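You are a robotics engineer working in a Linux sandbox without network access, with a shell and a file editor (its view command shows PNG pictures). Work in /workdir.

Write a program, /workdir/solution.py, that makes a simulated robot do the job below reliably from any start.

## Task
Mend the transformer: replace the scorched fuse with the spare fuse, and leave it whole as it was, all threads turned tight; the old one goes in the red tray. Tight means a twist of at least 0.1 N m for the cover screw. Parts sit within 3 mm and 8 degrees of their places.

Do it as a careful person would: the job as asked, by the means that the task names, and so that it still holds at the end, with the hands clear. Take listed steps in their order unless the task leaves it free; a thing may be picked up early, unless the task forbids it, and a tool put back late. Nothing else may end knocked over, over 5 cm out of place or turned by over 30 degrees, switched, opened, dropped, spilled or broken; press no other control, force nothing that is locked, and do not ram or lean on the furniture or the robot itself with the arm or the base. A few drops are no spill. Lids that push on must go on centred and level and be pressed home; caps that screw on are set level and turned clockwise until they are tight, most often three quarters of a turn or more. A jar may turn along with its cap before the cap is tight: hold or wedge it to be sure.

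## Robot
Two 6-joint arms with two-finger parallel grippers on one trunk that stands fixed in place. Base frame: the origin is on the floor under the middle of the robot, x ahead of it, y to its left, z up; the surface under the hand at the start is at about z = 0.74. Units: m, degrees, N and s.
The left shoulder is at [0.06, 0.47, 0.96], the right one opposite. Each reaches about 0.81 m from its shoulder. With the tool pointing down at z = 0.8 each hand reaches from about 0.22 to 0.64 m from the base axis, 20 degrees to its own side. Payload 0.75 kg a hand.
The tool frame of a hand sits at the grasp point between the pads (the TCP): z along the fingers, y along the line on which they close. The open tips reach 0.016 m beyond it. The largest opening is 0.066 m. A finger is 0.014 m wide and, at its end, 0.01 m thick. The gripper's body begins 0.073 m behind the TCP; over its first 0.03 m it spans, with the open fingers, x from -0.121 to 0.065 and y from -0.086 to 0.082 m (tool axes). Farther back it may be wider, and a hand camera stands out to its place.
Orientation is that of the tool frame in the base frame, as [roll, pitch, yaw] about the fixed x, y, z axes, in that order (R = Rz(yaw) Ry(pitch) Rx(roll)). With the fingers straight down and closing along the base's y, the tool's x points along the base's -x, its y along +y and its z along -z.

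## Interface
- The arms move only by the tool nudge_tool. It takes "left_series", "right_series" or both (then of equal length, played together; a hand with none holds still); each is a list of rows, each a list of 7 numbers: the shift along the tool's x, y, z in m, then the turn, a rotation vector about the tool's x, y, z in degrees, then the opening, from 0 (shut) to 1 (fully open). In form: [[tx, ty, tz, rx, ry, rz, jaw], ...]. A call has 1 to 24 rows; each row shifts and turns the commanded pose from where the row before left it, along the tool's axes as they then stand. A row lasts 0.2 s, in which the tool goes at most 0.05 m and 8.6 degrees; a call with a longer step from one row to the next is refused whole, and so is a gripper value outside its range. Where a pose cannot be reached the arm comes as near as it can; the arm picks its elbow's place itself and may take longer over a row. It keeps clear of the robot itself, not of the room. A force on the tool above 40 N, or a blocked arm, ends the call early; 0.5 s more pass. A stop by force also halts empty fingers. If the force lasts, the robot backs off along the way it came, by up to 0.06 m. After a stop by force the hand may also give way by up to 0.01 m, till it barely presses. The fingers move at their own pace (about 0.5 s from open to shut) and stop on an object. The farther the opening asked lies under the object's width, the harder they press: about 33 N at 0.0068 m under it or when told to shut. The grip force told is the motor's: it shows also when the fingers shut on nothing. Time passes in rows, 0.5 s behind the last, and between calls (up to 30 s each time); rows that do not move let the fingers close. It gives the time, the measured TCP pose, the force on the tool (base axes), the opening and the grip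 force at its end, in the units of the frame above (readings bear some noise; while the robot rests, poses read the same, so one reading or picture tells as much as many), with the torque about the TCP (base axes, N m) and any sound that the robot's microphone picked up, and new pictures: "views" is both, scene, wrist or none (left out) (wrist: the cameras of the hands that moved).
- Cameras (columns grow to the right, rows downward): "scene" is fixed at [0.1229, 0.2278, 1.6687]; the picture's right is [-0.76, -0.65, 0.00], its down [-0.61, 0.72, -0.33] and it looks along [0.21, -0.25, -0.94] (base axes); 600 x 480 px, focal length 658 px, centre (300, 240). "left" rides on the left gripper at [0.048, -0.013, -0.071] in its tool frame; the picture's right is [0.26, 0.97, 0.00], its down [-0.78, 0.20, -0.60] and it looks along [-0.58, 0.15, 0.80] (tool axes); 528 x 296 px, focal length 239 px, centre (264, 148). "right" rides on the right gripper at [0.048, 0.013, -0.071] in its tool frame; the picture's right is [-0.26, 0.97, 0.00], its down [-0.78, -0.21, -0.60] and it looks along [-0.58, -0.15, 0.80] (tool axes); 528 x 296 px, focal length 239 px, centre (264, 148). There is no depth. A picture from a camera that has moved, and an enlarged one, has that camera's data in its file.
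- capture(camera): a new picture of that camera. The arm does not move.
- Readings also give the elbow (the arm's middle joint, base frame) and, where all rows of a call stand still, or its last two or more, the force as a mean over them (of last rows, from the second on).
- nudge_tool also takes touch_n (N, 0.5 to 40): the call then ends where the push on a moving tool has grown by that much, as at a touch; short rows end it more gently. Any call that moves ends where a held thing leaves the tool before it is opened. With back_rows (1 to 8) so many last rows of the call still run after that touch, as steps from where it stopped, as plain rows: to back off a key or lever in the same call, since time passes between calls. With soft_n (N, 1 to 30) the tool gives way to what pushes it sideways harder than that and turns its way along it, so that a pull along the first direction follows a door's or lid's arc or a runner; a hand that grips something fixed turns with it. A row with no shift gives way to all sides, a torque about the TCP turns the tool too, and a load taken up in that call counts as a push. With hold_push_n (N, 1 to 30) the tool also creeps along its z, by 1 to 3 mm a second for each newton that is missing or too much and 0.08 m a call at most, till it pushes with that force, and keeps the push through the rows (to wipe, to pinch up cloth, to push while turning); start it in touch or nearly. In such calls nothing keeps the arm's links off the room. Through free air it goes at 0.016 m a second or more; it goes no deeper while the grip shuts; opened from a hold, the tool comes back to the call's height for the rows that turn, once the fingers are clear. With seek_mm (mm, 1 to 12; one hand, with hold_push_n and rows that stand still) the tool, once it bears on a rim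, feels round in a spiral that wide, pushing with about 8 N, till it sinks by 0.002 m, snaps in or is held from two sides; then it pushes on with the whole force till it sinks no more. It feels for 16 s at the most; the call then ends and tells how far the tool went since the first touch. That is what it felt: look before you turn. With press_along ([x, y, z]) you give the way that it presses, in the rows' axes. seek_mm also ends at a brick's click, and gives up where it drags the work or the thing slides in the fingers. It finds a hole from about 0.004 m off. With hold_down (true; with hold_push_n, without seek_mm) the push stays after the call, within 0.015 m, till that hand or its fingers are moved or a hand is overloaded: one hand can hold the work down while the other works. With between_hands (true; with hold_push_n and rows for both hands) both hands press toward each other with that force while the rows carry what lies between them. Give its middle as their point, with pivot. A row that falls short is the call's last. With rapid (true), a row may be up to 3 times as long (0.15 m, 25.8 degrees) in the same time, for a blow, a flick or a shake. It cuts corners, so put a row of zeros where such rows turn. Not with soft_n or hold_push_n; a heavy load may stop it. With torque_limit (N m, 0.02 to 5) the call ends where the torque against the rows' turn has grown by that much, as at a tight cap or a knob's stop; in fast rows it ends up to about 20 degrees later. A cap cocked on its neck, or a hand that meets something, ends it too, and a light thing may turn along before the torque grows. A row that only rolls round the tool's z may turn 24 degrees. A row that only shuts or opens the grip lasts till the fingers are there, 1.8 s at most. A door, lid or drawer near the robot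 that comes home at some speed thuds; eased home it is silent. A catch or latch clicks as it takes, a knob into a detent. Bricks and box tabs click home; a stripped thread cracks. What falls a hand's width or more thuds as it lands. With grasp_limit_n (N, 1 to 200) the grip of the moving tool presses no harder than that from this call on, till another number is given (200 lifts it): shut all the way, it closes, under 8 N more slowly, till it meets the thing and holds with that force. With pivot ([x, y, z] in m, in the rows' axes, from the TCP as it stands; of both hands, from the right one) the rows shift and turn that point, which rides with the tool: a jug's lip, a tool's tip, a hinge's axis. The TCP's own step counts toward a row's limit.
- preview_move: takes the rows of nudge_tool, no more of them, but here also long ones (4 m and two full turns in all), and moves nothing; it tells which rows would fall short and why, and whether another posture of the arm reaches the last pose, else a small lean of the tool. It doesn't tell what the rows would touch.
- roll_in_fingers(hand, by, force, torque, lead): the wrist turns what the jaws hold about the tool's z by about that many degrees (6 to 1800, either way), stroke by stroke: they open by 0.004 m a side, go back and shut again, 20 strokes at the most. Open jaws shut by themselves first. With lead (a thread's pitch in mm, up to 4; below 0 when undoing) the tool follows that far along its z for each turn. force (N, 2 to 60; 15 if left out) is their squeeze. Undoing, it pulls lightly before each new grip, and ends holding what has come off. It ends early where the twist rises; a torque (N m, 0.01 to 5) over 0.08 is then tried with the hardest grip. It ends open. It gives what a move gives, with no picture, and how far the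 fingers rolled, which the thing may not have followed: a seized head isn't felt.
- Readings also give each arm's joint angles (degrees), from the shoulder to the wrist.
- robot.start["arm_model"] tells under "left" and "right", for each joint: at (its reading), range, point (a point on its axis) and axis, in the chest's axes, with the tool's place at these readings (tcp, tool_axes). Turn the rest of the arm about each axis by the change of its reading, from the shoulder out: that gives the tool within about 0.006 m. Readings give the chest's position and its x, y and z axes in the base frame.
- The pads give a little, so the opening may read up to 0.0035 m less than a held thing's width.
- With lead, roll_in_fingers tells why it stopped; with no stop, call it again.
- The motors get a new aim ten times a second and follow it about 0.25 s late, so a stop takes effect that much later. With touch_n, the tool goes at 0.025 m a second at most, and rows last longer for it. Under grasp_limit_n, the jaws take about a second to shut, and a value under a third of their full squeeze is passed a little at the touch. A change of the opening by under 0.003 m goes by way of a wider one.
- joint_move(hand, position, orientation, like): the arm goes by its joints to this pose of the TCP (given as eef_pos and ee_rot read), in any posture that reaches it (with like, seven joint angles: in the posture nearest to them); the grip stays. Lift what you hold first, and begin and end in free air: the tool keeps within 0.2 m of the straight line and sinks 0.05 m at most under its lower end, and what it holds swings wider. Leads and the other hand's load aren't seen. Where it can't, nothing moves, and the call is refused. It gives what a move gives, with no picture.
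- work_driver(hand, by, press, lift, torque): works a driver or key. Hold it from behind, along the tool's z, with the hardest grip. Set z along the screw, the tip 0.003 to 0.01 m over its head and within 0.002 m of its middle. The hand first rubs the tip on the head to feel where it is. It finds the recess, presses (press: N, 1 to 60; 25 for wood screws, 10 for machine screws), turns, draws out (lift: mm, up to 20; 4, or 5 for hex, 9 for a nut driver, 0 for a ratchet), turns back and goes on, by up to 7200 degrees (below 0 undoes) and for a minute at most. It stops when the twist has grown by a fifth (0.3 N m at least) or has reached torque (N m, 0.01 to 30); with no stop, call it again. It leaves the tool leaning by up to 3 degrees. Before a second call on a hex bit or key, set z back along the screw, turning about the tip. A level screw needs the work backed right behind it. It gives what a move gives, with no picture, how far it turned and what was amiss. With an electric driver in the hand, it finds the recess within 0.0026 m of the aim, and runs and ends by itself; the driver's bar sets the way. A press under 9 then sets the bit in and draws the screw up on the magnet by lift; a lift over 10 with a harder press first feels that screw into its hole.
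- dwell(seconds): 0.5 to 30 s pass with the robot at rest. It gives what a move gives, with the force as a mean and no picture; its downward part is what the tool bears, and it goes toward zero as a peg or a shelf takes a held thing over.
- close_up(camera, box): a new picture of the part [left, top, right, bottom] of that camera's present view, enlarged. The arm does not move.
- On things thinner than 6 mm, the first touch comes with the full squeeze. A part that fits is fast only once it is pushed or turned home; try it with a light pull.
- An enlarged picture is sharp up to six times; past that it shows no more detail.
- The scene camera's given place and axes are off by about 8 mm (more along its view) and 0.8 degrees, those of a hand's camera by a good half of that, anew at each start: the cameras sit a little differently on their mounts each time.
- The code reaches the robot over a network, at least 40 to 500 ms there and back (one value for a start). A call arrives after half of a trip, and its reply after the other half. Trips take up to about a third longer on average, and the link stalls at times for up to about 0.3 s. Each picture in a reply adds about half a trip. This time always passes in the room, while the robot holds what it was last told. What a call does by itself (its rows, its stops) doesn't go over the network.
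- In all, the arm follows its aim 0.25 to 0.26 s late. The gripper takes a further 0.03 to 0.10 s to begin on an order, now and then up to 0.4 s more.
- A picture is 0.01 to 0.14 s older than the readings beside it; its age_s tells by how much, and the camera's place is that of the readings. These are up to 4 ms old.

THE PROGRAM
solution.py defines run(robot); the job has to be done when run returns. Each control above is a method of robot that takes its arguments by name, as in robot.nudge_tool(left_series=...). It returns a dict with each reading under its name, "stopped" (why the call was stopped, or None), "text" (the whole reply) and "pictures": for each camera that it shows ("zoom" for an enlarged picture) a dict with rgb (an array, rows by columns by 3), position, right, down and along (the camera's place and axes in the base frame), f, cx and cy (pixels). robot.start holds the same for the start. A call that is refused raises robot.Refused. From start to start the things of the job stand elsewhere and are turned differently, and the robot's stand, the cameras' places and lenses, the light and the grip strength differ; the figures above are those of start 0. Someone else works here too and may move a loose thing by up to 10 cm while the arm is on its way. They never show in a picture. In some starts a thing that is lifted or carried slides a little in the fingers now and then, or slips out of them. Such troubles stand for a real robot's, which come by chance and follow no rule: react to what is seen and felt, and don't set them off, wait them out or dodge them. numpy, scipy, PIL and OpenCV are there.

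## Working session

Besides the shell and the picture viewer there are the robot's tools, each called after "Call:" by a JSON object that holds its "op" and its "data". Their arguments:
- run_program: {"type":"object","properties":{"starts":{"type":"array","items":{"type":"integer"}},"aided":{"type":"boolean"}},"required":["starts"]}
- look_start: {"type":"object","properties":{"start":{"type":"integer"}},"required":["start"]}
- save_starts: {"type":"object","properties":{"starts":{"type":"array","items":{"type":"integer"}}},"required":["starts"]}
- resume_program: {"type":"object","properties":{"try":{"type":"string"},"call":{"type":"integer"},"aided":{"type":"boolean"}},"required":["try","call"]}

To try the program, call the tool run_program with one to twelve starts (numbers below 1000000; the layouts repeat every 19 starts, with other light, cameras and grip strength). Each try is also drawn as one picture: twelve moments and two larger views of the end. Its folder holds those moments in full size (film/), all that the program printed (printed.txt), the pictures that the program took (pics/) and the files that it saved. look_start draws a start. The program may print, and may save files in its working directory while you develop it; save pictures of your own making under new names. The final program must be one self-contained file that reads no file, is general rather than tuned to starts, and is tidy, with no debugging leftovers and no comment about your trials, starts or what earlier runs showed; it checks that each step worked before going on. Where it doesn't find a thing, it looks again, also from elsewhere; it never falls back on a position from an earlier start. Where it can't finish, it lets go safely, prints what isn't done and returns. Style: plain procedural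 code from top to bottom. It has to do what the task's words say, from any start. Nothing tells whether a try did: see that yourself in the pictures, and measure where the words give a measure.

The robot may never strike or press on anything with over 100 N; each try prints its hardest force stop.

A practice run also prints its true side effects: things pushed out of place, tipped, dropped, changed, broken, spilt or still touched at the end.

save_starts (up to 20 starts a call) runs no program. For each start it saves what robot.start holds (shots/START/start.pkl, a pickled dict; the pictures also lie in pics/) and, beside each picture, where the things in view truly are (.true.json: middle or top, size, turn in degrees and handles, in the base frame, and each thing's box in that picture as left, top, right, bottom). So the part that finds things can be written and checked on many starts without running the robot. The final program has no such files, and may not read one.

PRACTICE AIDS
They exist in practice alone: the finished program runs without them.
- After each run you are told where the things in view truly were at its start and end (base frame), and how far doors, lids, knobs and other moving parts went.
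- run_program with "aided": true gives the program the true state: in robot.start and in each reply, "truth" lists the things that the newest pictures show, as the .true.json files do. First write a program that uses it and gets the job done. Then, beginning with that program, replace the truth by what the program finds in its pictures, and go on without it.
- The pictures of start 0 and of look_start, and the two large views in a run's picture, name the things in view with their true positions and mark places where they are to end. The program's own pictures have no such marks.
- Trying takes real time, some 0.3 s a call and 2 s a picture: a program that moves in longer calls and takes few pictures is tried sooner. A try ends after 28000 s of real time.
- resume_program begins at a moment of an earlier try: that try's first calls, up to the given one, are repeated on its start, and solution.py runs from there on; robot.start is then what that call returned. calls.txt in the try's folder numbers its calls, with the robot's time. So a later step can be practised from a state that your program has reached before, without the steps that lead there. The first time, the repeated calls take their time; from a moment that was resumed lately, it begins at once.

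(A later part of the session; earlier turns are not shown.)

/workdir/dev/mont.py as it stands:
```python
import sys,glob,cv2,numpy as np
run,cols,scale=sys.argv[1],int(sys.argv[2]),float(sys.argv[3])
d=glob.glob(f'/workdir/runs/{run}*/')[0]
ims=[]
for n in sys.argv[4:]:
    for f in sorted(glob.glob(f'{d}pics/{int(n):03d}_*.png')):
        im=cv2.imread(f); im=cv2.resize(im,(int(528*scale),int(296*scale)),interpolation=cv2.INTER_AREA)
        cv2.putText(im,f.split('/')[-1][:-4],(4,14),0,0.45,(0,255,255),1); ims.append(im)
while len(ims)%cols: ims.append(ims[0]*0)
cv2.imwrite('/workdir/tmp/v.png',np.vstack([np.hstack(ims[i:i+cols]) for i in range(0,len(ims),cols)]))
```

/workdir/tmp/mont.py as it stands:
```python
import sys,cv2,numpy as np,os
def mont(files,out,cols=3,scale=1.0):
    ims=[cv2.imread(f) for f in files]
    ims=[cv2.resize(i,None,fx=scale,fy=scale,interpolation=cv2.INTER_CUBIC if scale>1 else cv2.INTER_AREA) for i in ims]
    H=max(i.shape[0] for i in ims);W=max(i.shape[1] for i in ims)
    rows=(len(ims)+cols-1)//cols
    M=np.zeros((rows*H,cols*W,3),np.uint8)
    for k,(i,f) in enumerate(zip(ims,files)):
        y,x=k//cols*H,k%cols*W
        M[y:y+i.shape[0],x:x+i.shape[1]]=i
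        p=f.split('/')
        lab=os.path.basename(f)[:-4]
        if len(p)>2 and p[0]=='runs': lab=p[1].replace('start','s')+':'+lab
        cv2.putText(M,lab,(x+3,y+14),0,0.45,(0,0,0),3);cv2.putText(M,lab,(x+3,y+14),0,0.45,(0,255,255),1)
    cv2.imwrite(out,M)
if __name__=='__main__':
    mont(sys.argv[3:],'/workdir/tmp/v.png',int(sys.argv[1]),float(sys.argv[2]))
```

View /workdir/tmp/v.png

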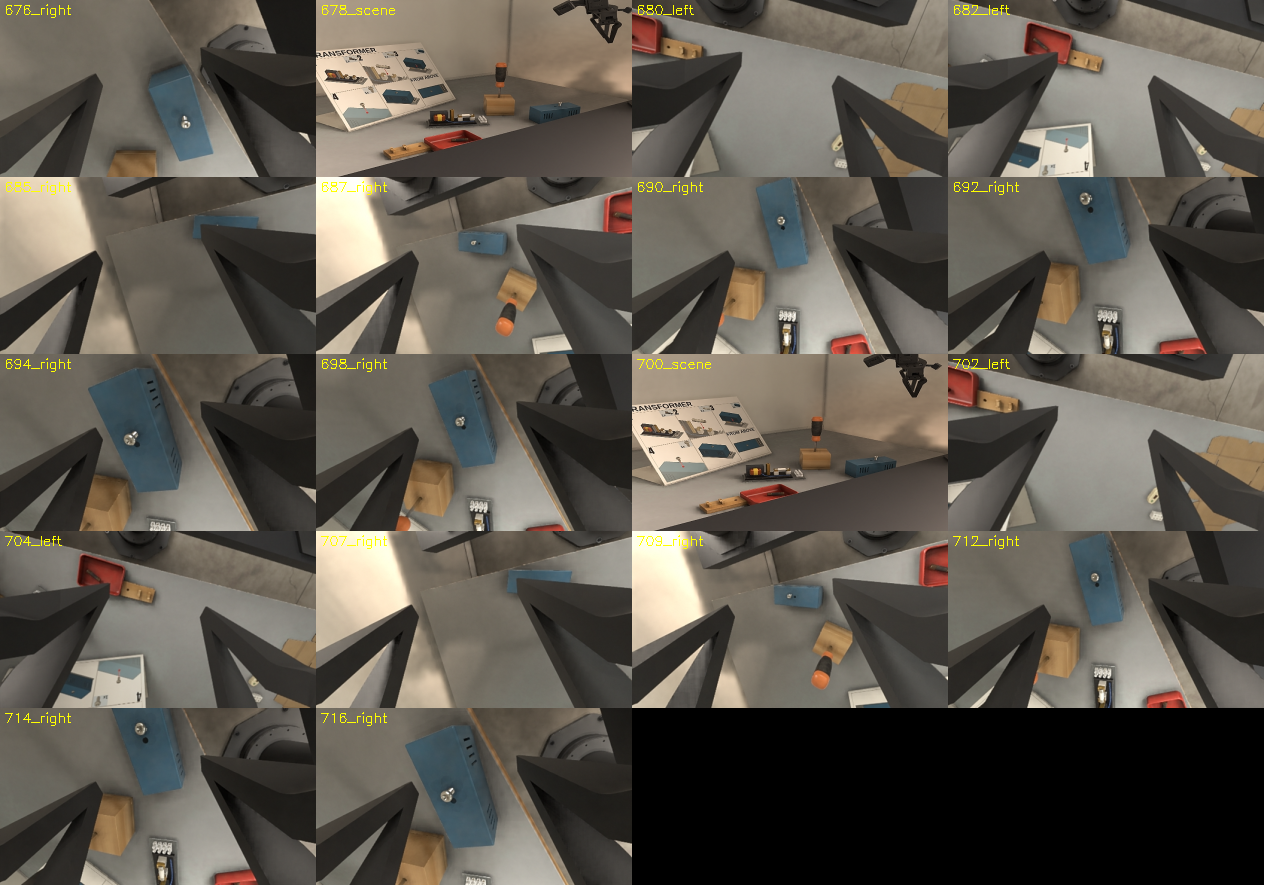

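```bash
cd /workdir && cat src/50_arm.py
```

```text
# ---------------------------------------------------------------- the arms

JOINTS = [0, 1, 3, 4, 5, 6]
SLACK = np.radians([0.22, 1.65, 0.5, 0.15, 0.3, 0.22])  # how far friction lets each joint's aim reverse unanswered
OPEN, AJAR, NARROW, SHUT = 1.0, 0.4, 0.3, 0.0
STILL = np.eye(4)
TIPS = 16 * MM  # from the TCP to the fingertips


def reading(hand, name):
    return S["now"][f"{hand}_{name}"]


def read_pose(hand):
    axes = Rotation.from_euler("xyz", reading(hand, "ee_rot"), degrees=True).as_matrix()
    return frame(axes, reading(hand, "eef_pos"))


def tool(hand):
    """The tool's pose, corrected for what is known of the joints' zero errors."""
    return advanced(read_pose(hand), jacobian(hand) @ S["zero"][hand])


def width(hand):
    return reading(hand, "gripper_width")


def push(hand):
    """The upward force on the tool."""
    return reading(hand, "force")[2]


def heard(word):
    return any(word in line for line in S["sounds"])


def shoulder(hand):
    return np.array(S["model"][hand]["point"][1]) + S["now"]["chest position"]


def bearing(hand, point):
    """The direction from the shoulder to a point (degrees)."""
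    d = point[:2] - shoulder(hand)[:2]
    return np.degrees(np.arctan2(d[1], d[0]))


def wrist_roll(hand, T):
    """The last joint's angle at this pose of the tool."""
    return wrap(180 + bearing(hand, T[:3, 3]) - heading(T))


def stretch(hand, T):
    """How far the wrist is from the shoulder; the arm is straight at 0.61 m."""
    return norm(at(T, [0, 0, -0.2]) - shoulder(hand))


def within_reach(hand, T, limit=0.575):
    """The pose, leaned outward about the TCP as far as it takes to reach it."""
    a = np.radians(bearing(hand, T[:3, 3]))
    for angle in range(0, 46):
        leaned = frame(turn(angle * np.sin(a), -angle * np.cos(a))[:3, :3] @ T[:3, :3], T[:3, 3])
        if stretch(hand, leaned) <= limit:
            break
    return leaned


def jacobian(hand):
    model, T, points, axes = S["model"][hand], np.eye(4), [], []
    for j in JOINTS:
        point, axis = np.array(model["point"][j]), unit(np.array(model["axis"][j]))
        points.append(at(T, point))
        axes.append(T[:3, :3] @ axis)
        T = T @ shift(*point) @ turn(*axis * (reading(hand, "joint angles")[j] - model["at"][j])) @ shift(*-point)
    return np.r_[np.cross(axes, at(T, model["tcp"]) - np.array(points)).T, np.transpose(axes)]


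def gap(A, B):
    """From pose A to pose B, in the base frame's axes."""
    return np.r_[B[:3, 3] - A[:3, 3], rotvec(B[:3, :3] @ A[:3, :3].T)]


def advanced(T, d):
    return frame(rot(d[3:]) @ T[:3, :3], T[:3, 3] + d[:3])


def between(A, B, step=0.04, degrees=8.0):
    """Poses from A (left out) to B, no farther apart than a row may go."""
    d = gap(A, B)
    n = max(1, int(np.ceil(max(norm(d[:3]) / step, np.degrees(norm(d[3:])) / degrees))))
    return [advanced(A, d * k / n) for k in range(1, n + 1)]


def play(hand, path, **options):
    """Run through (pose, opening) pairs, the poses being relative to the hand's present aim.
    Returns why the arm stopped early, or None."""
    T, rows = np.eye(4), []
    for B, opening in path:
        x = untwist(inv(T) @ B)
        row = np.r_[x[:3].round(4), np.degrees(x[3:]).round(1)]
        T = T @ twist(np.r_[row[:3], np.radians(row[3:])])
        rows.append([*map(float, row), round(float(opening), 3)])
    S["sounds"] = []
    for i in range(0, len(rows), 24):
        S["now"] = S["robot"].nudge_tool(**{hand + "_series": rows[i:i + 24]}, **options)
        S["jaw"][hand] = rows[i:i + 24][-1][6]
        S["sounds"] += [line for line in S["now"]["text"].split("\n") if "heard" in line]
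        shorts(hand)  #D
        if S["now"]["stopped"]:
            say("STOPPED", S["now"]["stopped"])  #D
            break
    return S["now"]["stopped"]


def set_jaws(hand, opening, rows=2, **options):
    return play(hand, [(STILL, opening)] * rows, **options)


def move(hand, goal, opening=None, via=(), step=0.04, rest=1, take_up=1.0, **options):
    """Take the hand from where it is measured to be to the goal, making up for the joints' friction."""
    opening = S["jaw"][hand] if opening is None else opening
    start, J = read_pose(hand), jacobian(hand)
    stations = [start] + [advanced(T, -J @ S["zero"][hand]) for T in (*via, goal)]
    last = stations[-2]
    wanted = np.linalg.solve(J, gap(last, stations[-1]))
    extra = (np.sign(wanted) * SLACK / 2 - S["slack"][hand]) * np.clip(abs(wanted) / np.radians(0.1), 0, 1) * take_up
    stations[-1] = advanced(stations[-1], J @ extra)
    if not via and abs(extra[1]) > SLACK[1] / 3:
        stations.insert(1, advanced(start, J @ extra))
    poses = [T for A, B in zip(stations, stations[1:]) for T in between(A, B, step)]
    stopped = play(hand, [(inv(start) @ T, opening) for T in poses + poses[-1:] * rest], **options)
    done = np.linalg.solve(J, gap(last, read_pose(hand)))
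    note(move=np.degrees([S["slack"][hand], wanted, extra, done]), hand=hand, stretch=stretch(hand, start), F=reading(hand, "force"))  #D
    slack = np.clip(S["slack"][hand] + wanted + extra - done, -SLACK / 2, SLACK / 2)
    S["slack"][hand] = np.where(abs(done) > np.radians(0.3), np.sign(done) * SLACK / 2, slack)
    return stopped


def creep(hand, goal, opening=None, step=3 * MM, **options):
    """A short move that leaves out the two joints that scatter most; the tool leans a little instead."""
    J, joints, axes = jacobian(hand), [1, 3, 4, 5], [0, 1, 2, 5]
    turns = np.linalg.solve(J[np.ix_(axes, joints)], gap(tool(hand), goal)[axes])
    leaning = advanced(tool(hand), J[:, joints] @ turns)
    return move(hand, leaning if lean(inv(goal) @ leaning) < 1.5 else goal, opening, step=step, **options)


def settle(hand, goal, within=1 * MM, tries=3, opening=None):
    """Close in on the goal in free air; the height counts half."""
    for _ in range(tries):
        d = gap(tool(hand), goal)
        if norm(d[:3] * [1, 1, 0.5]) < within and norm(d[3:]) < np.radians(0.8):
            break
        move(hand, goal, opening, take_up=1.0 if norm(d[:3]) > 5 * MM else 0.7)


def sink(hand, goal, within=1 * MM, tries=4):
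    """Close in on the goal without ever going up, so that the shoulder stays ready to press down."""
    for _ in range(tries):
        d = gap(tool(hand), goal)
        if norm(d[:2]) < within and d[2] > -1.5 * MM:
            break
        creep(hand, shift(z=min(0.0, -0.4 * MM - d[2])) @ goal, step=1.5 * MM)


def bear_down(hand, rows, **options):
    """Creep straight down until the leaning hand, or what it holds, bears."""
    play(hand, [(STILL, S["jaw"][hand])] * rows, hold_push_n=2, press_along=list(-tool(hand)[2, :3]), **options)


def drag(hand, name, distance, press):
    """Draw the thing that the fingers bear on away from the trunk; returns the shift made. The soft arm trails
    under the load, so its aim runs ahead and is taken back in the end."""
    start, aimed = tool(hand), 0.0

    def slide(length):
        T = tool(hand)
        play(hand, [(inv(T) @ B, S["jaw"][hand]) for B in between(T, shift(length) @ T, 2.5 * MM)], hold_push_n=press)
        return length

    for _ in range(5):
        left = distance - gap(start, tool(hand))[0]
        if left > 3 * MM:
            aimed += slide(min(left, 0.015))
            say("drawn", gap(start, tool(hand)) * K, st(hand))  #D
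    made = gap(start, tool(hand))[:2]
    slide(0.7 * (made[0] - aimed))
    S["drawn"][name] = S["drawn"].get(name, 0.0) + made[0]
    return shift(*made)


def hand_view(hand, picture=None):
    picture = picture or S["robot"].capture(camera=hand)["pictures"][hand]
    return make_view(picture, tool(hand) @ S["mount"][hand], tool(hand), width(hand))


def close_view(hand, point, size):
    """An enlarged picture about a point, at least size (m) high."""
    C = at(inv(tool(hand) @ S["mount"][hand]), point)
    lens = S["lens"][hand]
    full = np.array([lens["cx"], lens["cy"]])
    half = full * np.clip(size / 2 * lens["f"] / C[2] / full[1], 1 / 6, 1)
    middle = np.clip(pixels(lens, C), half, 2 * full - half)
    box = [int(round(b)) for b in (*(middle - half), *(middle + half))]
    return hand_view(hand, S["robot"].close_up(camera=hand, box=box)["pictures"]["zoom"])


def straighten(hand, X):
    """X is the seen pose of a thing that stands level: put its lean down to the wrist's zero errors."""
    before, axes = tool(hand), jacobian(hand)[3:5, 3:5]
    error = np.cross(X[:3, 2], [0, 0, 1])[:2]
    S["zero"][hand][3:5] += np.linalg.solve(axes.T @ axes + 0.01 * np.eye(2), axes.T @ error)
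    S["skew"][hand] = jacobian(hand) @ S["zero"][hand]
    X = tool(hand) @ inv(before) @ X
    return level(X[:2, 3], X[2, 3], heading(X))


def locate(view, model, guess, radius, tilt=1.0, heave=4 * MM):
    """Search round the guess, then fit; a weak fit is tried again from places nearby.
    Returns the pose and the share of its edges found."""
    def best(starts):
        spread = [max(radius, 4 * MM)] * 2 + [heave, tilt, tilt, 4]
        return max((fit([view], model, X, spread) for X in starts), key=lambda f: f[1])

    X, share = best([search(view, model, guess, radius, (-4, 0, 4))[0], guess])
    if share < 0.8:
        near = level(X[:2, 3], guess[2, 3], heading(guess))
        Y, better = best([near @ shift(x * MM, 0, z * heave) for x in (-5, 0, 5) for z in (-1.2, 0, 1.2)])
        if better > share + 0.05:
            say("better", share, better, off(X, Y))  #D
            X, share = Y, better
    say("locate", share, off(guess, X)); note(model=model, X=X)  #D
    return X, share
```

```bash
cd /workdir && grep -n "def locate" -A32 src/*.py | cut -d- -f3- | cut -c1-140; grep -n "def fit" -A45 src/30_vision.py | cut -c1-150; grep -n "def straighten" -A16 src/*.py | cut -c1-170
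```

```text
src/50_arm.py:216:def locate(view, model, guess, radius, tilt=1.0, heave=4 * MM):
    """Search round the guess, then fit; a weak fit is tried again from places nearby.
    Returns the pose and the share of its edges found."""
    def best(starts):
        spread = [max(radius, 4 * MM)] * 2 + [heave, tilt, tilt, 4]
        return max((fit([view], model, X, spread) for X in starts), key=lambda f: f[1])

    X, share = best([search(view, model, guess, radius, (-4, 0, 4))[0], guess])
    if share < 0.8:
        near = level(X[:2, 3], guess[2, 3], heading(guess))
        Y, better = best([near @ shift(x * MM, 0, z * heave) for x in (-5, 0, 5) for z in (-1.2, 0, 1.2)])
        if better > share + 0.05:
            say("better", share, better, off(X, Y))  #D
            X, share = Y, better
    say("locate", share, off(guess, X)); note(model=model, X=X)  #D
    return X, share


134:def fit(views, model, guess, spread, reaches=(8, 5, 3, 2, 2), edges=contours):
135-    """Move the model from the guess until its edges lie on those of the views.
136-
137-    spread: how far the guess may be off (m and degrees, along and about the model's axes).
138-    Returns the pose and the share of the model's edges that were found."""
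139-    prior = np.diag(1 / np.r_[spread[:3], np.radians(spread[3:])] ** 2)
140-    X, found, total = guess, 0, 0
141-    for reach in reaches:
142-        matches, total = [], 0
143-        for view in views:
144-            points, normals, expected = edges(view, X, model)
145-            total += len(points)
146-            if len(points):
147-                zoom = max(1, view["f"] / 240) ** (0.8 if reach > 3 else 0.4) if view["tool"] is not None else 1
148-                uv = project(view, at(X, points))
149-                offset, strength = find_edges(view, uv, normals, expected, reach * zoom)
150-                k = strength > 0.03
151-                uv = uv + offset[:, None] * normals
152-                matches.append((view, points[k], normals[k], uv[k], zoom, np.minimum(strength[k] / 0.12, 1)))
153-        for _ in range(4):
154-            A, b, found = prior.copy(), -prior @ untwist(inv(guess) @ X), 0
155-            for view, points, normals, uv, zoom, weight in matches:
156-                T = inv(view["camera"]) @ X
157-                C = at(T, points)
158-                miss = ((uv - pixels(view, C)) * normals).sum(1) / zoom
159-                slope = (outward(normals, C) * view["f"] / zoom / C[:, 2:]) @ T[:3, :3]
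160-                J = np.c_[slope, np.cross(points, slope)]
161-                w = weight / (1 + (miss / (0.3 * reach)) ** 2) ** 2 * min(1, 3 / reach)
162-                A += J.T @ (J * w[:, None])
163-                b += J.T @ (w * miss)
164-                found += (abs(miss) < 0.9).sum()
165-            X = X @ twist(np.linalg.solve(A, b))
166-    return X, found / max(total, 20)
167-
168-
169-def search(view, model, guess, radius, yaws=(0,), scales=(1,)):
170-    """Try the model at the given turns all around the guess; returns the best pose and its score."""
171-    centre = np.vstack([part["points"] for part in model]).mean(0)
172-    C = at(inv(view["camera"]) @ guess, centre)
173-    if C[2] < 0.02:
174-        return guess, 0.0
175-    span = radius * view["f"] / C[2]
176-    step = max(1.5, span / 14)
177-    grid = np.arange(-span, span + 0.1, step)
178-    offsets = np.array([(u, v) for u in grid for v in grid if np.hypot(u, v) <= span + 0.1])
179-    traits = cv2.GaussianBlur(view["traits"], (0, 0), 0.4 * step)
src/50_arm.py:206:def straighten(hand, X):
src/50_arm.py-207-    """X is the seen pose of a thing that stands level: put its lean down to the wrist's zero errors."""
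src/50_arm.py-208-    before, axes = tool(hand), jacobian(hand)[3:5, 3:5]
src/50_arm.py-209-    error = np.cross(X[:3, 2], [0, 0, 1])[:2]
src/50_arm.py-210-    S["zero"][hand][3:5] += np.linalg.solve(axes.T @ axes + 0.01 * np.eye(2), axes.T @ error)
src/50_arm.py-211-    S["skew"][hand] = jacobian(hand) @ S["zero"][hand]
src/50_arm.py-212-    X = tool(hand) @ inv(before) @ X
src/50_arm.py-213-    return level(X[:2, 3], X[2, 3], heading(X))
src/50_arm.py-214-
src/50_arm.py-215-
src/50_arm.py-216-def locate(view, model, guess, radius, tilt=1.0, heave=4 * MM):
src/50_arm.py-217-    """Search round the guess, then fit; a weak fit is tried again from places nearby.
src/50_arm.py-218-    Returns the pose and the share of its edges found."""
src/50_arm.py-219-    def best(starts):
src/50_arm.py-220-        spread = [max(radius, 4 * MM)] * 2 + [heave, tilt, tilt, 4]
src/50_arm.py-221-        return max((fit([view], model, X, spread) for X in starts), key=lambda f: f[1])
src/50_arm.py-222-
```

```bash
cd /workdir && cat mk.sh final.sh dev/lg.sh; cat dev/main.py; cat dev/sv.py | head -40; ./mk.sh dev/main.py; ls dev
```

```text
#!/bin/bash
cd /workdir; cat src/[1-9]*.py dev/hook.py "$@" > solution.py; python3 -m pyflakes solution.py 2>/dev/null | grep -v -e redefinition -e 'imported but' | head; python3 -c "import ast;ast.parse(open('/workdir/solution.py').read())"
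#!/bin/bash
cd /workdir; cat src/[1-9]*.py | grep -v '#D$' > solution.py
python3 -c "import ast;ast.parse(open('/workdir/solution.py').read())" && python3 -m pyflakes solution.py 2>&1 | head; wc solution.py
#!/bin/bash
# lg.sh run [grep pattern]
f=$(ls -d /workdir/runs/$1*/ | head -1)out.txt
grep -E "${2:-.}" $f | sed -E 's/ t0\]/]/g; s/ +/ /g; s/\[ /[/g; s/ \]/]/g; s/np.(float|int)64//g; s/STOPPED stopped in row/STOP/; s/; the commanded pose is now the measured one//; s/\(the readings are from after the stop\)//; s/([ \[-])0\./\1./g' | cut -c1-${3:-200}
_run=run
@spied
def run(robot):
    import traceback
    try: _run(robot)
    except Exception as e:
        say('EXC',' < '.join(f'{f.name}:{f.lineno}' for f in traceback.extract_tb(e.__traceback__)[::-1]),repr(e)); print('EXC',repr(e))
"sv.py run cols scale [n ...] : draw noted fits on the views"
exec(open('/workdir/dev/off.py').read())
def views(run):
    D=pickle.load(open(glob.glob(f'/workdir/runs/{run}*/views.pkl')[0],'rb'))
    return {d['n']:dict(make_view(d['picture'],d['camera'],d['tool'],d['width']),n=d['n']) for d in D['views']},D['notes']
if __name__=='__main__':
    V,N=views(sys.argv[1]); s=float(sys.argv[3]); want=[int(a) for a in sys.argv[4:]] or list(V); ims=[]
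    for n in want:
        v=V[n]; im=cv2.resize(v['rgb'],None,fx=s,fy=s,interpolation=cv2.INTER_CUBIC)
        for t in N:
            if t['n']==n and 'model' in t: draw(v,t['X'],eval(t['model']) if isinstance(t['model'],str) else t['model'],s,im)
        ims.append(label(im,n))
    show(ims,int(sys.argv[2]))
a1.py
a10.py
a11.py
a12.py
a2.py
a20.py
a21.py
a22.py
a3.py
a4.py
a5.py
a6.py
a7.py
a8.py
a9.py
b1.py
b2.py
b3.py
b4.py
b5.py
base0.py
check.py
ctl.py
ctl2.py
e1.py
e10.py
e2.py
e3.py
e4.py
e5.py
e6.py
e7.py
e8.py
e9.py
f1.py
f2.py
f3.py
f4.py
f5.py
f6.py
f7.py
f8.py
fing.py
g1.py
g10.py
g12.py
g13.py
g14.py
g15.py
g2.py
g3.py
g4.py
g5.py
g6.py
g7.py
g8.py
g9.py
h1.py
h2.py
h3.py
h4.py
hook.py
kin.py
lg.sh
lib.py
lint.py
main.py
mfit.py
models.py
mont.py
mv.py
norm.py
off.py
pk.sh
sc1.py
sc2.py
sc3.py
sc4.py
sc5.py
sd.py
sub.py
sv.py
util.py
vis0.py
vis1.py
vis2.py
```

Call:
{"op": "run_program", "data": {"starts": [20417], "aided": true}}

```text
start 20417: the program ran to its end; ended at 726 s after 431 calls; force stops 0; side effects: none; picture: runs/072_start20417/film.png
truly, at the start (base frame, m): transformer base middle [0.451, -0.101, 0.768], turned -116.0 degrees; blue transformer cover middle [0.457, -0.089, 0.772], turned -116.0 degrees; spare fuse middle [0.34, 0.084, 0.764], turned -98.0 degrees; cover screw middle [0.457, -0.089, 0.796], turned -116.0 degrees; scorched fuse middle [0.441, -0.122, 0.772], turned -116.0 degrees; red tray top [0.321, -0.056, 0.744], turned 91.0 degrees; orange screwdriver middle [0.464, -0.275, 0.85], turned -129.0 degrees; wooden tool stand middle [0.467, -0.271, 0.773], turned -123.0 degrees; red tray middle [0.321, -0.056, 0.752], turned 91.0 degrees; wooden fuse rest middle [0.339, 0.066, 0.751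], turned -98.0 degrees; transformer leaflet middle [0.695, -0.025, 0.873], turned -73.0 degrees
truly, at the end (base frame, m): transformer base middle [0.448, -0.103, 0.768], turned -118.0 degrees; blue transformer cover middle [0.454, -0.091, 0.772], turned -118.0 degrees; cover screw middle [0.454, -0.091, 0.796], turned -47.0 degrees; scorched fuse middle [0.328, -0.057, 0.749], turned -121.0 degrees; red tray top [0.321, -0.056, 0.744], turned 91.0 degrees; orange screwdriver middle [0.464, -0.275, 0.85], turned -129.0 degrees; wooden tool stand middle [0.467, -0.271, 0.773], turned -123.0 degrees; red tray middle [0.321, -0.056, 0.752], turned 91.0 degrees; wooden fuse rest middle [0.338, 0.066, 0.751], turned -98.0 degrees
```

```bash
cd /workdir && python3 dev/mont.py 071_start20417 4 0.6 163 166 170 172 176 178 180 183 189 191 193 196 198 200 204 206 208 211 214 221; cat dev/g9.py dev/g15.py; cat dev/hook.py | head -70
```

```text
_park=park_cover
def lose(hand):
    rng=np.random.default_rng(int(1e4*abs(reading(hand,'eef_pos')[0]))+DEV.get('seed',0))
    rise=S['rise']; S['rise']=0.0
    roll=0
    for _ in range(3):
        come_to_screw(hand,roll)
        if grip_head(hand,roll): break
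        set_jaws(hand,AJAR); rise_by(hand,0.03)
    rise_by(hand,0.04); S['rise']=rise
    base,cover=S['place']['base'],S['place']['cover']
    if rng.random()<0.15:
        p=at(cover,[rng.choice([-1,1])*rng.uniform(.012,.03),0,0.0]); h=0.002+0.012
    else:
        for _ in range(3000):
            p=np.r_[base[:2,3]+rng.uniform(-.11,.11,2),TABLE]
            T=level(p[:2],TABLE+TIPS+0.03,bearing(hand,p)+180)@DOWN
            if 0.025<room(p[None])<0.06 and ease(hand,T)>0.005 and p[0]>0.24: break
        h=rng.choice([0.02,0.05,0.08])
    a=rng.uniform(0,6.28)
    T=level(p[:2],p[2]+TIPS+h,bearing(hand,p)+180)@DOWN@turn(9*np.cos(a),9*np.sin(a))
    if p[2]>TABLE+.01: T=T@turn(9*np.cos(a),9*np.sin(a))
    travel(hand,T,ignore=['cover'] if p[2]>TABLE+.01 else []); set_jaws(hand,AJAR,4); rise_by(hand,0.05,OPEN); hand_view(hand)
    say('LOST',p,h,tr('screw','cover','base'))
def park_cover(hand):
    _park(hand)
    if not DEV.get('lost'):
        DEV['lost']=1; lose(hand)
def _topple(hand):
    S['where']['cover']='fallen'; S['screw in doubt']=True; cover_upright(hand); roll_cover(hand); hand_view(hand); scene_view(); say('DROP',tr('cover','screw'))
def _rec(hand): open_transformer(hand); say('RECOVERED',tr('cover','screw'))
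def _scr(hand): restore_screw(hand); say('RESTORED',tr('cover','screw'))
STEPS=STEPS[:2]+[(_topple,'drops'),(_rec,'rec'),(_scr,'screw')]
def attempt(step):
    for count in range(3 if step is not _rec else 1):
        try:
            if count: regroup()
            step(S.get("hand")); return True
        except (Failed, S["robot"].Refused) as trouble:
            say("TROUBLE", step.__name__, trouble, tr("cover","screw"))
    return False
import pickle, time
np.set_printoptions(precision=2,suppress=True,linewidth=200)
K=np.array([1e3,1e3,1e3,57.3,57.3,57.3])
DEV=dict(n=0,truth={},views=[],n0=0)
class Spy:
    def __init__(s,r):
        s.r=r; s.start=r.start; s.Refused=r.Refused; s.see(r.start)
    def see(s,x):
        for t in x.get('truth',[]):
            if 'centre' in t: DEV['truth'][t['name']]=dict(t,n=DEV['n'])
    def __getattr__(s,k):
        f=getattr(s.r,k)
        def g(**kw):
            x=f(**kw)
            if k!='preview_move': DEV['n']+=1
            s.see(x); return x
        return g
_make_view=make_view
def make_view(picture,camera,tool=None,width=0.0):
    v=_make_view(picture,camera,tool,width); v['n']=DEV['n']+DEV['n0']
    if tool is not None or picture['rgb'].shape[0]==480: DEV['views'].append(dict(n=v['n'],picture={k:picture[k] for k in('rgb','f','cx','cy')},camera=camera,tool=tool,width=width))
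    return v
def say(*a):
    with open('out.txt','a') as f: print(DEV['n']+DEV['n0'],f"t{S['now']['clock']:.0f}" if 'now' in S else '',*[round(x,3) if isinstance(x,float) else x for x in a],file=f)
def note(**kw): DEV.setdefault('notes',[]).append(dict(n=DEV['n']+DEV['n0'],**kw))
def tr(*names):
    return ' '.join(f"[{n} {t['centre']} y{t['yaw']:.0f} t{t['tilt']}{'' if t['n']>=DEV['n']-1 else ' old'}]" for n in names for k,t in DEV['truth'].items() if k.endswith(n) or k.startswith(n+' fuse'))
def st(h): return f"F={reading(h,'force')} Tz={reading(h,'ft_torque')[2]} w={width(h)*1e3:.1f} {' '.join(S.get('sounds',[]))}"
def off(A,B): return (untwist(inv(A)@B)*K).round(1)
def mark(name,**kw):
    pickle.dump(dict(S={k:v for k,v in S.items() if k not in('robot','now')},n=DEV['n']+DEV['n0'],**kw),open(f'state_{name}.pkl','wb')); say('MARK',name)
def resume(robot,run,name):
    D=pickle.load(open(f'/workdir/runs/{run}/state_{name}.pkl','rb')); S.update(D['S']); S['robot']=robot; S['now']=robot.start; DEV['n0']=D['n']; return D
def dump(): pickle.dump(dict(views=DEV['views'],notes=DEV.get('notes',[])),open('views.pkl','wb'))
def spied(f):
    def g(robot):
        try: f(Spy(robot))
        finally: dump()
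    return g
def shorts(hand):
    for l in S['now']['text'].split('\n'):
        if 'out of reach' in l: say('SHORT',hand,l[l.find('can:')+4:][:150],reading(hand,'joint angles'),reading(hand,'eef_pos'))
```

View /workdir/tmp/v.png

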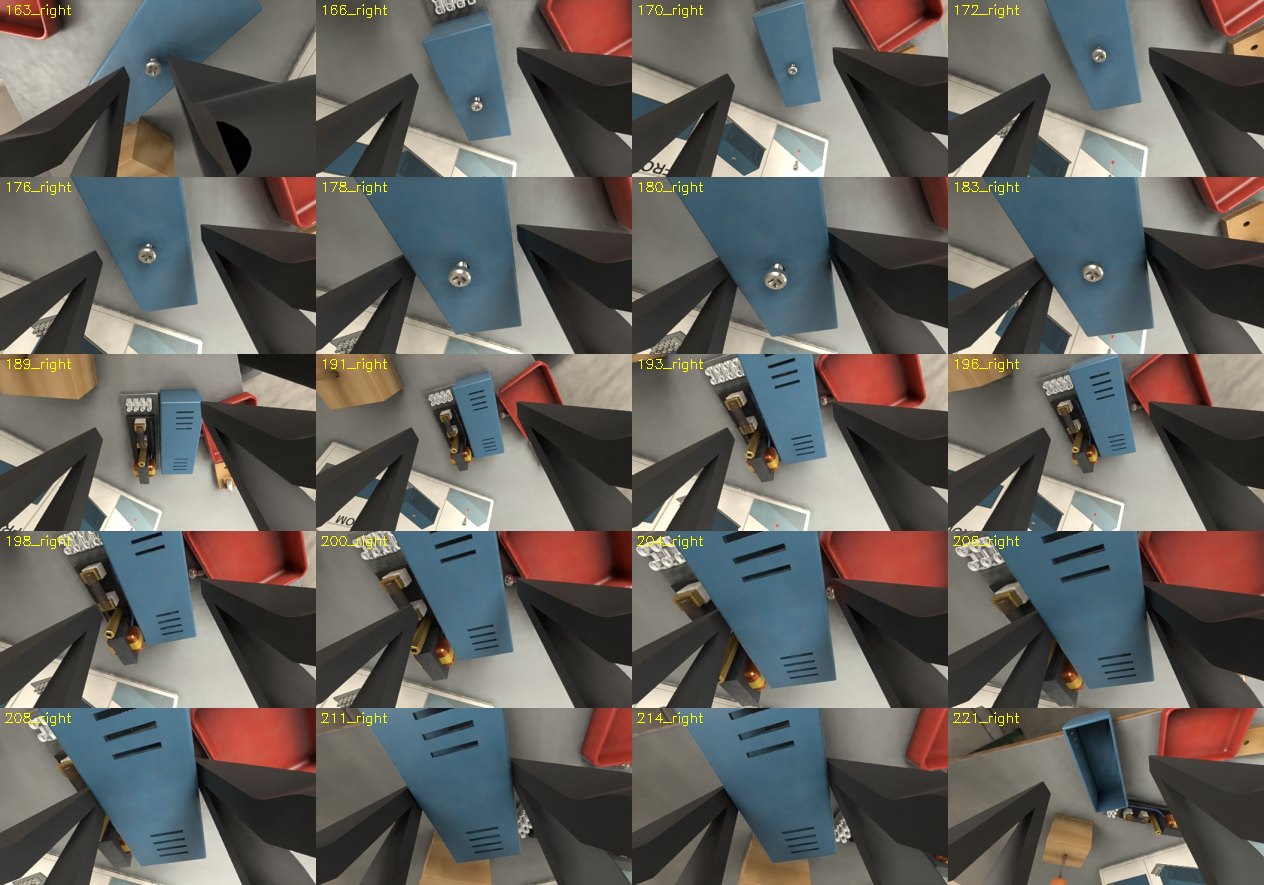

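```bash
cd /workdir && python3 - <<'E'
import glob,re
pics=sorted(glob.glob('runs/071_start20417/pics/*.png'))
caps=[l.split() for l in open('runs/071_start20417/calls.txt') if 'capture' in l or 'close_up' in l]
pics=[p for p in pics if not p.split('/')[-1].startswith('000')]
print(len(pics),len(caps))
for p,c in zip(pics,caps):
    n=int(p.split('/')[-1][:3])
    if 515<n<560 or 640<n<680: print(n,c)
E
grep -n "COVER =" -B3 -A8 src/20_models.py; cat src/75_cover.py
```

```text
241 241
516 ['468', '855.1', 's', 'capture']
522 ['474', '866.1', 's', 'capture']
524 ['476', '868.1', 's', 'capture']
525 ['477', '868.3', 's', 'close_up']
527 ['479', '871.6', 's', 'capture']
528 ['480', '871.9', 's', 'close_up']
530 ['482', '877.8', 's', 'capture']
531 ['483', '878.0', 's', 'close_up']
533 ['485', '883.8', 's', 'capture']
537 ['489', '887.8', 's', 'capture']
542 ['493', '891.8', 's', 'capture']
550 ['501', '906.4', 's', 'capture']
553 ['504', '909.2', 's', 'capture']
554 ['505', '909.6', 's', 'close_up']
559 ['510', '920.1', 's', 'capture']
642 ['590', '1067.2', 's', 'capture']
644 ['592', '1069.0', 's', 'capture']
645 ['593', '1069.3', 's', 'close_up']
647 ['595', '1072.8', 's', 'capture']
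648 ['596', '1073.1', 's', 'close_up']
650 ['598', '1078.1', 's', 'capture']
651 ['599', '1078.3', 's', 'close_up']
653 ['601', '1085.3', 's', 'capture']
657 ['605', '1089.2', 's', 'capture']
660 ['608', '1091.5', 's', 'capture']
669 ['616', '1106.1', 's', 'capture']
676 ['623', '1120.0', 's', 'capture']
678 ['625', '1122.7', 's', 'capture']
40-
41-# The transformer's frame: origin in the middle of the seated cover's top, x toward the terminal block.
42-SEAT = shift(37.4 * MM, 0, -28 * MM)  # the fuse in its clips
43:COVER = [block(-65.5, 65.5, -27, 27, -55, 0, "blue", 1.5)]
44-HEAD = [solid(np.r_[prism(5.5, 2.2, 2.8), prism(4, 2.8, 4)], "metal")]  # of the cover screw, less its mirroring side
45-SCREW = [solid(np.r_[prism(5.5, -2, 0.8), prism(4, 0.8, 2)], "metal"), solid(prism(2.9, -14, -2), "metal")]
46-BASE = [block(-68, 96, -29, 29, -60, -55, "plate"),
47-        solid(np.r_[corners(-62.5, 62.5, -23.5, 23.5, -55, -49), corners(-60.3, 60.3, -21.3, 21.3, -49, -47)], "black"),
48-        solid(prism(5.7, -47, -3, 6), "brass"),
49-        block(-57.6, -11.2, -9, 9, -47, -8, "iron"),
50-        block(-53, -17, -21, 21, -45, -17, "copper", 6, outlined=False),
51-        block(73, 92, -22, 22, -55, -42, "white", outlined=False)]
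# ---------------------------------------------------------------- the cover

CLAMP = 0.66  # the full squeeze on the cover, yet too wide to catch the screw should the cover slip


def rise_by(hand, height, opening=None):
    """Straight up, as far as the arm allows."""
    move(hand, within_reach(hand, shift(z=height) @ tool(hand), 0.594), opening, step=0.015)


def gripping(hand):
    least, most = (48, 58) if S["load"][hand][0] == "cover" else (7, 13)
    return least * MM < width(hand) < most * MM


def check_grip(hand):
    if not gripping(hand):
        raise Failed(f"the {S['load'][hand][0]} slipped out of the fingers")


def take_load(hand, name, X):
    """Note that the fingers have shut on the thing at the pose X; they square it and centre it."""
    held = inv(tool(hand)) @ X
    x, y = unit(held[:3, 0] * [1, 0, 1]), [0, np.sign(held[1, 1]), 0]
    S["load"][hand] = (name, frame(np.c_[x, y, np.cross(x, y)], held[:3, 3] * [1, 0, 1]))
    S["origin"][name], S["where"][name] = S["where"][name], "hand"


def cover_in_hand(hand):
    """The cover's pose in the tool's frame, looked up anew in case it has slid or swung."""
    check_grip(hand)
    view, guess = hand_view(hand), tool(hand) @ S["load"][hand][1]
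    spread = [0.3 * MM, 0.5 * MM, 3 * MM, 1, 5, 1.5]
    X, share = fit([view], COVER, guess, spread)
    if share < 0.7:
        X, share = max((fit([view], COVER, guess @ shift(z=-slide * MM) @ turn(y=swing), spread)
                        for slide in (-4, 0, 4, 8, 12) for swing in range(-24, 25, 6)), key=lambda f: f[1])
    say("cover in hand", share, off(guess, X), st(hand), tr("cover")); note(model=COVER, X=X)  #D
    if share > 0.5:
        S["load"][hand] = ("cover", inv(tool(hand)) @ X)
    return S["load"][hand][1]


def cover_grip(hand):
    """The grip that suits both the cover where it is and its place on the base."""
    return max((COVER_GRIP, turn(z=180) @ COVER_GRIP),
               key=lambda G: min(ease(hand, S["place"][name] @ G, ["cover", "base"]) for name in ("cover", "base")))


def grip_cover(hand):
    """Shut the fingers across the cover's middle; returns its pose."""
    approach(hand, "cover", cover_grip(hand))
    grip = cover_grip(hand)
    travel(hand, S["place"]["cover"] @ shift(z=0.05) @ grip, OPEN)
    X = pinpoint(hand, "cover", COVER, 0.012, square_up=S["where"]["cover"] != "fallen")
    settle(hand, X @ shift(z=0.028) @ grip, 1.5 * MM)
    X = pinpoint(hand, "cover", COVER, 0.004)
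    move(hand, X @ shift(z=2 * MM) @ grip, step=0.012)
    sink(hand, X @ grip, 1.5 * MM, 3)
    X = pinpoint(hand, "cover", COVER, 0.004)
    play(hand, [(STILL, 0.85), (STILL, CLAMP)])
    return X


def take_cover(hand):
    take_load(hand, "cover", grip_cover(hand))
    S.setdefault("seat height", (tool(hand) @ cover_in_hand(hand))[2, 3])
    for height in (0.03, 0.037) if S["origin"]["cover"] == "base" else (0.018,):
        rise_by(hand, height)
        check_grip(hand)
    cover_in_hand(hand)


def cover_offset(hand, X):
    """Where the middle of the held cover is, seen from the pose X."""
    check_grip(hand)
    say("offset", off(X, tool(hand) @ S["load"][hand][1]), st(hand))  #D
    return (inv(X) @ tool(hand) @ S["load"][hand][1])[:3, 3]


def carry_cover(hand, X):
    """Carry the cover over the pose X and lower it most of the way. It is kept low, as a long fall would topple it."""
    held = S["load"][hand][1]
    skim(hand, X @ shift(z=0.022) @ inv(held), at(held, COVER_RIM), ["cover"])
    held = cover_in_hand(hand)
    height = np.clip(cover_offset(hand, X)[2], 0.02, 0.064)
    settle(hand, X @ shift(z=height) @ inv(held), 1.5 * MM)
    for z in [z for z in (0.045, 0.03, 0.018) if z < height]:
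        stopped = move(hand, X @ shift(z=z) @ inv(held), step=0.005, touch_n=20)
        held = cover_in_hand(hand)
        if lean(tool(hand) @ held) > 4 or (stopped and cover_offset(hand, X)[2] > z + 5 * MM):
            raise Failed("the cover meets something on its way down")


def press_cover(hand, X):
    """Lower the cover until it bears; returns how high above the pose X that is."""
    play(hand, [(STILL, CLAMP)] * 10, hold_push_n=4)
    play(hand, [(STILL, CLAMP)] * 4, hold_push_n=1)
    cover_in_hand(hand)
    return cover_offset(hand, X)[2]


def release_cover(hand, where):
    X = tool(hand) @ S["load"].pop(hand)[1]
    play(hand, [(STILL, 0.85), (STILL, OPEN)])
    S["where"]["cover"] = where
    remember("cover", level(X[:2, 3], X[2, 3], heading(X)))
    rise_by(hand, 0.045)
    pinpoint(hand, "cover", COVER, 0.012)
    say("released", tr("cover", "base", "screw"))  #D


def park_cover(hand):
    """Stand the held cover on the table; if the base turns out to hang under it, take both back."""
    spot = parking_place(hand, inv(S["load"][hand][1]))
    spot[2, 3] = S["seat height"] - 5 * MM
    carry_cover(hand, spot)
    if any(press_cover(hand, spot) < 7 * MM for _ in range(2)) or S["origin"]["cover"] != "base":
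        return release_cover(hand, "fallen" if S["origin"]["cover"] == "fallen" else "table")
    rise_by(hand, 0.05)
    carry_cover(hand, S["place"]["base"])
    press_cover(hand, S["place"]["base"])
    release_cover(hand, "base")
    S["rise"] = THREAD - 2 * MM
    raise Failed("the cover cannot be put down")


def cover_upright(hand):
    """Whether the face that is up has the hole, or the screw, in its middle."""
    approach(hand, "cover", cover_grip(hand))
    travel(hand, within_reach(hand, S["place"]["cover"] @ shift(z=0.05) @ cover_grip(hand) @ shift(x=0.02)), OPEN)
    X = pinpoint(hand, "cover", COVER, 0.012)
    view = close_view(hand, X[:3, 3], 0.04)
    grid = np.mgrid[-14:14.5:0.5, -14:14.5:0.5, 0:1].reshape(3, -1).T * MM
    shade = np.log(sample(view["colour"], project(view, at(X, grid))) + 0.1)
    odd = norm(shade - np.median(shade, 0), axis=1) > 0.5
    say("upright", odd[norm(grid, axis=1) < 7 * MM].mean(), odd[norm(grid, axis=1) > 11 * MM].mean(), tr("cover", "screw")); note(model=COVER, X=X)  #D
    return odd[norm(grid, axis=1) < 7 * MM].mean() > 0.08 + odd[norm(grid, axis=1) > 11 * MM].mean()


def roll_cover(hand):
    """Lean the cover sideways on its edge; the open hand, drawing away level, tips it onto its next face."""
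    take_cover(hand)
    spot = rolling_place(hand, inv(S["load"][hand][1]))
    spot[2, 3] = S["seat height"] - 5 * MM
    S["strewn"] += [S["place"]["cover"][:2, 3], spot[:2, 3]]
    carry_cover(hand, spot)
    leaned = spot @ ROLLED @ inv(S["load"][hand][1])
    go_by(hand, [], shift(z=0.02) @ leaned)
    move(hand, shift(z=4 * MM) @ leaned, step=0.005, touch_n=20)
    say("leaning", gap(leaned, tool(hand)) * K, reading(hand, "joint angles"), S["now"]["text"].count("body"), tr("cover"))  #D
    bear_down(hand, 5)
    check_grip(hand)
    hand_view(hand); say("borne", gap(leaned, tool(hand)) * K, st(hand), tr("cover"))  #D
    del S["load"][hand]
    S["place"]["cover"], S["where"]["cover"] = spot @ shift(y=55 * MM), "fallen"
    T = tool(hand)
    play(hand, [(inv(T) @ shift(*spot[:3, 1] * y * MM) @ T, OPEN) for y in range(4, 65, 4)])
    hand_view(hand); say("rolled", gap(T, tool(hand)) * K, tr("cover"))  #D
    rise_by(hand, 0.06)


def recover_cover(hand):
    """See how a fallen cover lies and stand it upright. Unless it is back on the base, take it to a free place."""
    for _ in range(6):
        if not cover_upright(hand):
            roll_cover(hand)
        elif norm(S["place"]["cover"][:2, 3] - S["place"]["base"][:2, 3]) < 0.018:
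            S["where"]["cover"] = "base"
            return
        else:
            S["where"]["cover"] = "table"
            take_cover(hand)
            return park_cover(hand)
    raise Failed("the cover does not come upright")


def open_transformer(hand):
    """Undo the screw, lift the cover with the loose screw in it, and stand it on the table."""
    if S["where"]["cover"] == "fallen":
        recover_cover(hand)
    if S["where"]["cover"] == "base":
        if S["rise"] < THREAD:
            loosen_screw(hand)
        take_cover(hand)
        park_cover(hand)


def hover(hand, X):
    """Hold the cover over the pose X, with the tip of the hanging screw just clear of the post."""
    for _ in range(8):
        x, y, z = cover_offset(hand, X)
        goal = X @ shift(z=np.clip(z - 0.5 * MM, 11 * MM, max(12 * MM, z - 3 * MM))) @ inv(S["load"][hand][1])
        if z < 9.8 * MM:
            creep(hand, shift(z=16 * MM - z) @ tool(hand), step=1.5 * MM)
        elif np.hypot(x, y) > 0.7 * MM or z > 13.5 * MM or lean(inv(goal) @ tool(hand)) > 1.5:
            creep(hand, goal, step=1 * MM)
        else:
            break


def screw_in_hand(hand, rise):
    """How far the screw's head lies from the middle of the held cover, if taken to stand this high."""
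    return find_head(hand, tool(hand) @ S["load"][hand][1], rise, rise > 0)[2]


def seat_cover(hand, X):
    """Lower the cover so that it slides over the base and the screw's tip drops into the post. If the cover
    hangs on an edge, or the tip lands beside the bore and the screw leans, raise it for another go."""
    for nudge in ((0, 0), (0, 0), (0, 1), (0, -1), (1, 0), (-1, 0)):
        aim = X @ shift(*np.array(nudge) * MM)
        if cover_offset(hand, X)[2] < 9.8 * MM:
            creep(hand, shift(z=17 * MM - cover_offset(hand, X)[2]) @ tool(hand), step=1.5 * MM)
        hanging = screw_in_hand(hand, 0.0)
        say("hanging", hanging * 1e3)  #D
        hover(hand, aim @ shift(*-hanging))
        for _ in range(2):
            if cover_offset(hand, X)[2] > 4.8 * MM:
                creep(hand, aim @ shift(z=3.5 * MM) @ inv(S["load"][hand][1]), step=1 * MM)
        if lean(tool(hand) @ cover_in_hand(hand)) > 2.2 or cover_offset(hand, X)[2] > 5.5 * MM:
            say("hung", tr("screw", "cover", "base"))  #D
            continue
        leaning = screw_in_hand(hand, THREAD - cover_offset(hand, X)[2])
        say("peck", leaning * 1e3, tr("screw", "cover", "base"))  #D
        if norm(leaning) < 3 * MM and abs(press_cover(hand, X)) < 2.5 * MM:
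            leaning = screw_in_hand(hand, THREAD)
            say("down", leaning * 1e3, tr("screw", "cover", "base"))  #D
            if norm(leaning) < 3 * MM:
                return
    raise Failed("the cover does not go down over the base with its screw in the post")


def close_transformer(hand):
    """Put the cover back. The base is measured from the posture in which the hand will set the cover on it."""
    open_transformer(hand)
    if S["screw in doubt"]:
        restore_screw(hand)
    S["screw in doubt"] = True  # should this go wrong
    find_base(hand)
    for height in (0.045, 0.018):
        travel(hand, S["place"]["base"] @ shift(z=height) @ cover_grip(hand), OPEN)
        X = pinpoint(hand, "base", BASE, 0.006, square_up=True)
    X, zero = level(X[:2, 3], S["seat height"], heading(X)), S["zero"][hand].copy()
    close_view(hand, X[:3, 3], 0.04); note(model=BASE, X=X)  #D
    say("seat", X[:3, 3] * 1e3, S["place"]["base"][2, 3] * 1e3, tr("base"))  #D
    take_cover(hand)
    S["zero"][hand] = zero
    carry_cover(hand, X)
    seat_cover(hand, X)
    release_cover(hand, "base")
    S["rise"] = THREAD


def turn_back(hand):
    """The loose transformer may have turned along with its screw: slide it round to face as it did."""
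    for _ in range(3):
        drift = wrap(2 * (S["facing"] - heading(S["place"]["cover"]))) / 2
        if abs(drift) < 15:
            return
        X = grip_cover(hand)
        play(hand, spin(-drift, CLAMP, 3), hold_push_n=2)
        set_jaws(hand, OPEN)
        rise_by(hand, 0.045)
        remember("cover", X @ turn(z=drift))
        inspect_screw(hand, 0.0)
    raise Failed("the transformer does not turn back")
```

Call:
{"op": "save_starts", "data": {"starts": [20417]}}

```text
shots/20417: start.pkl, pics/000_scene.true.json, pics/000_right.true.json, pics/000_left.true.json
```

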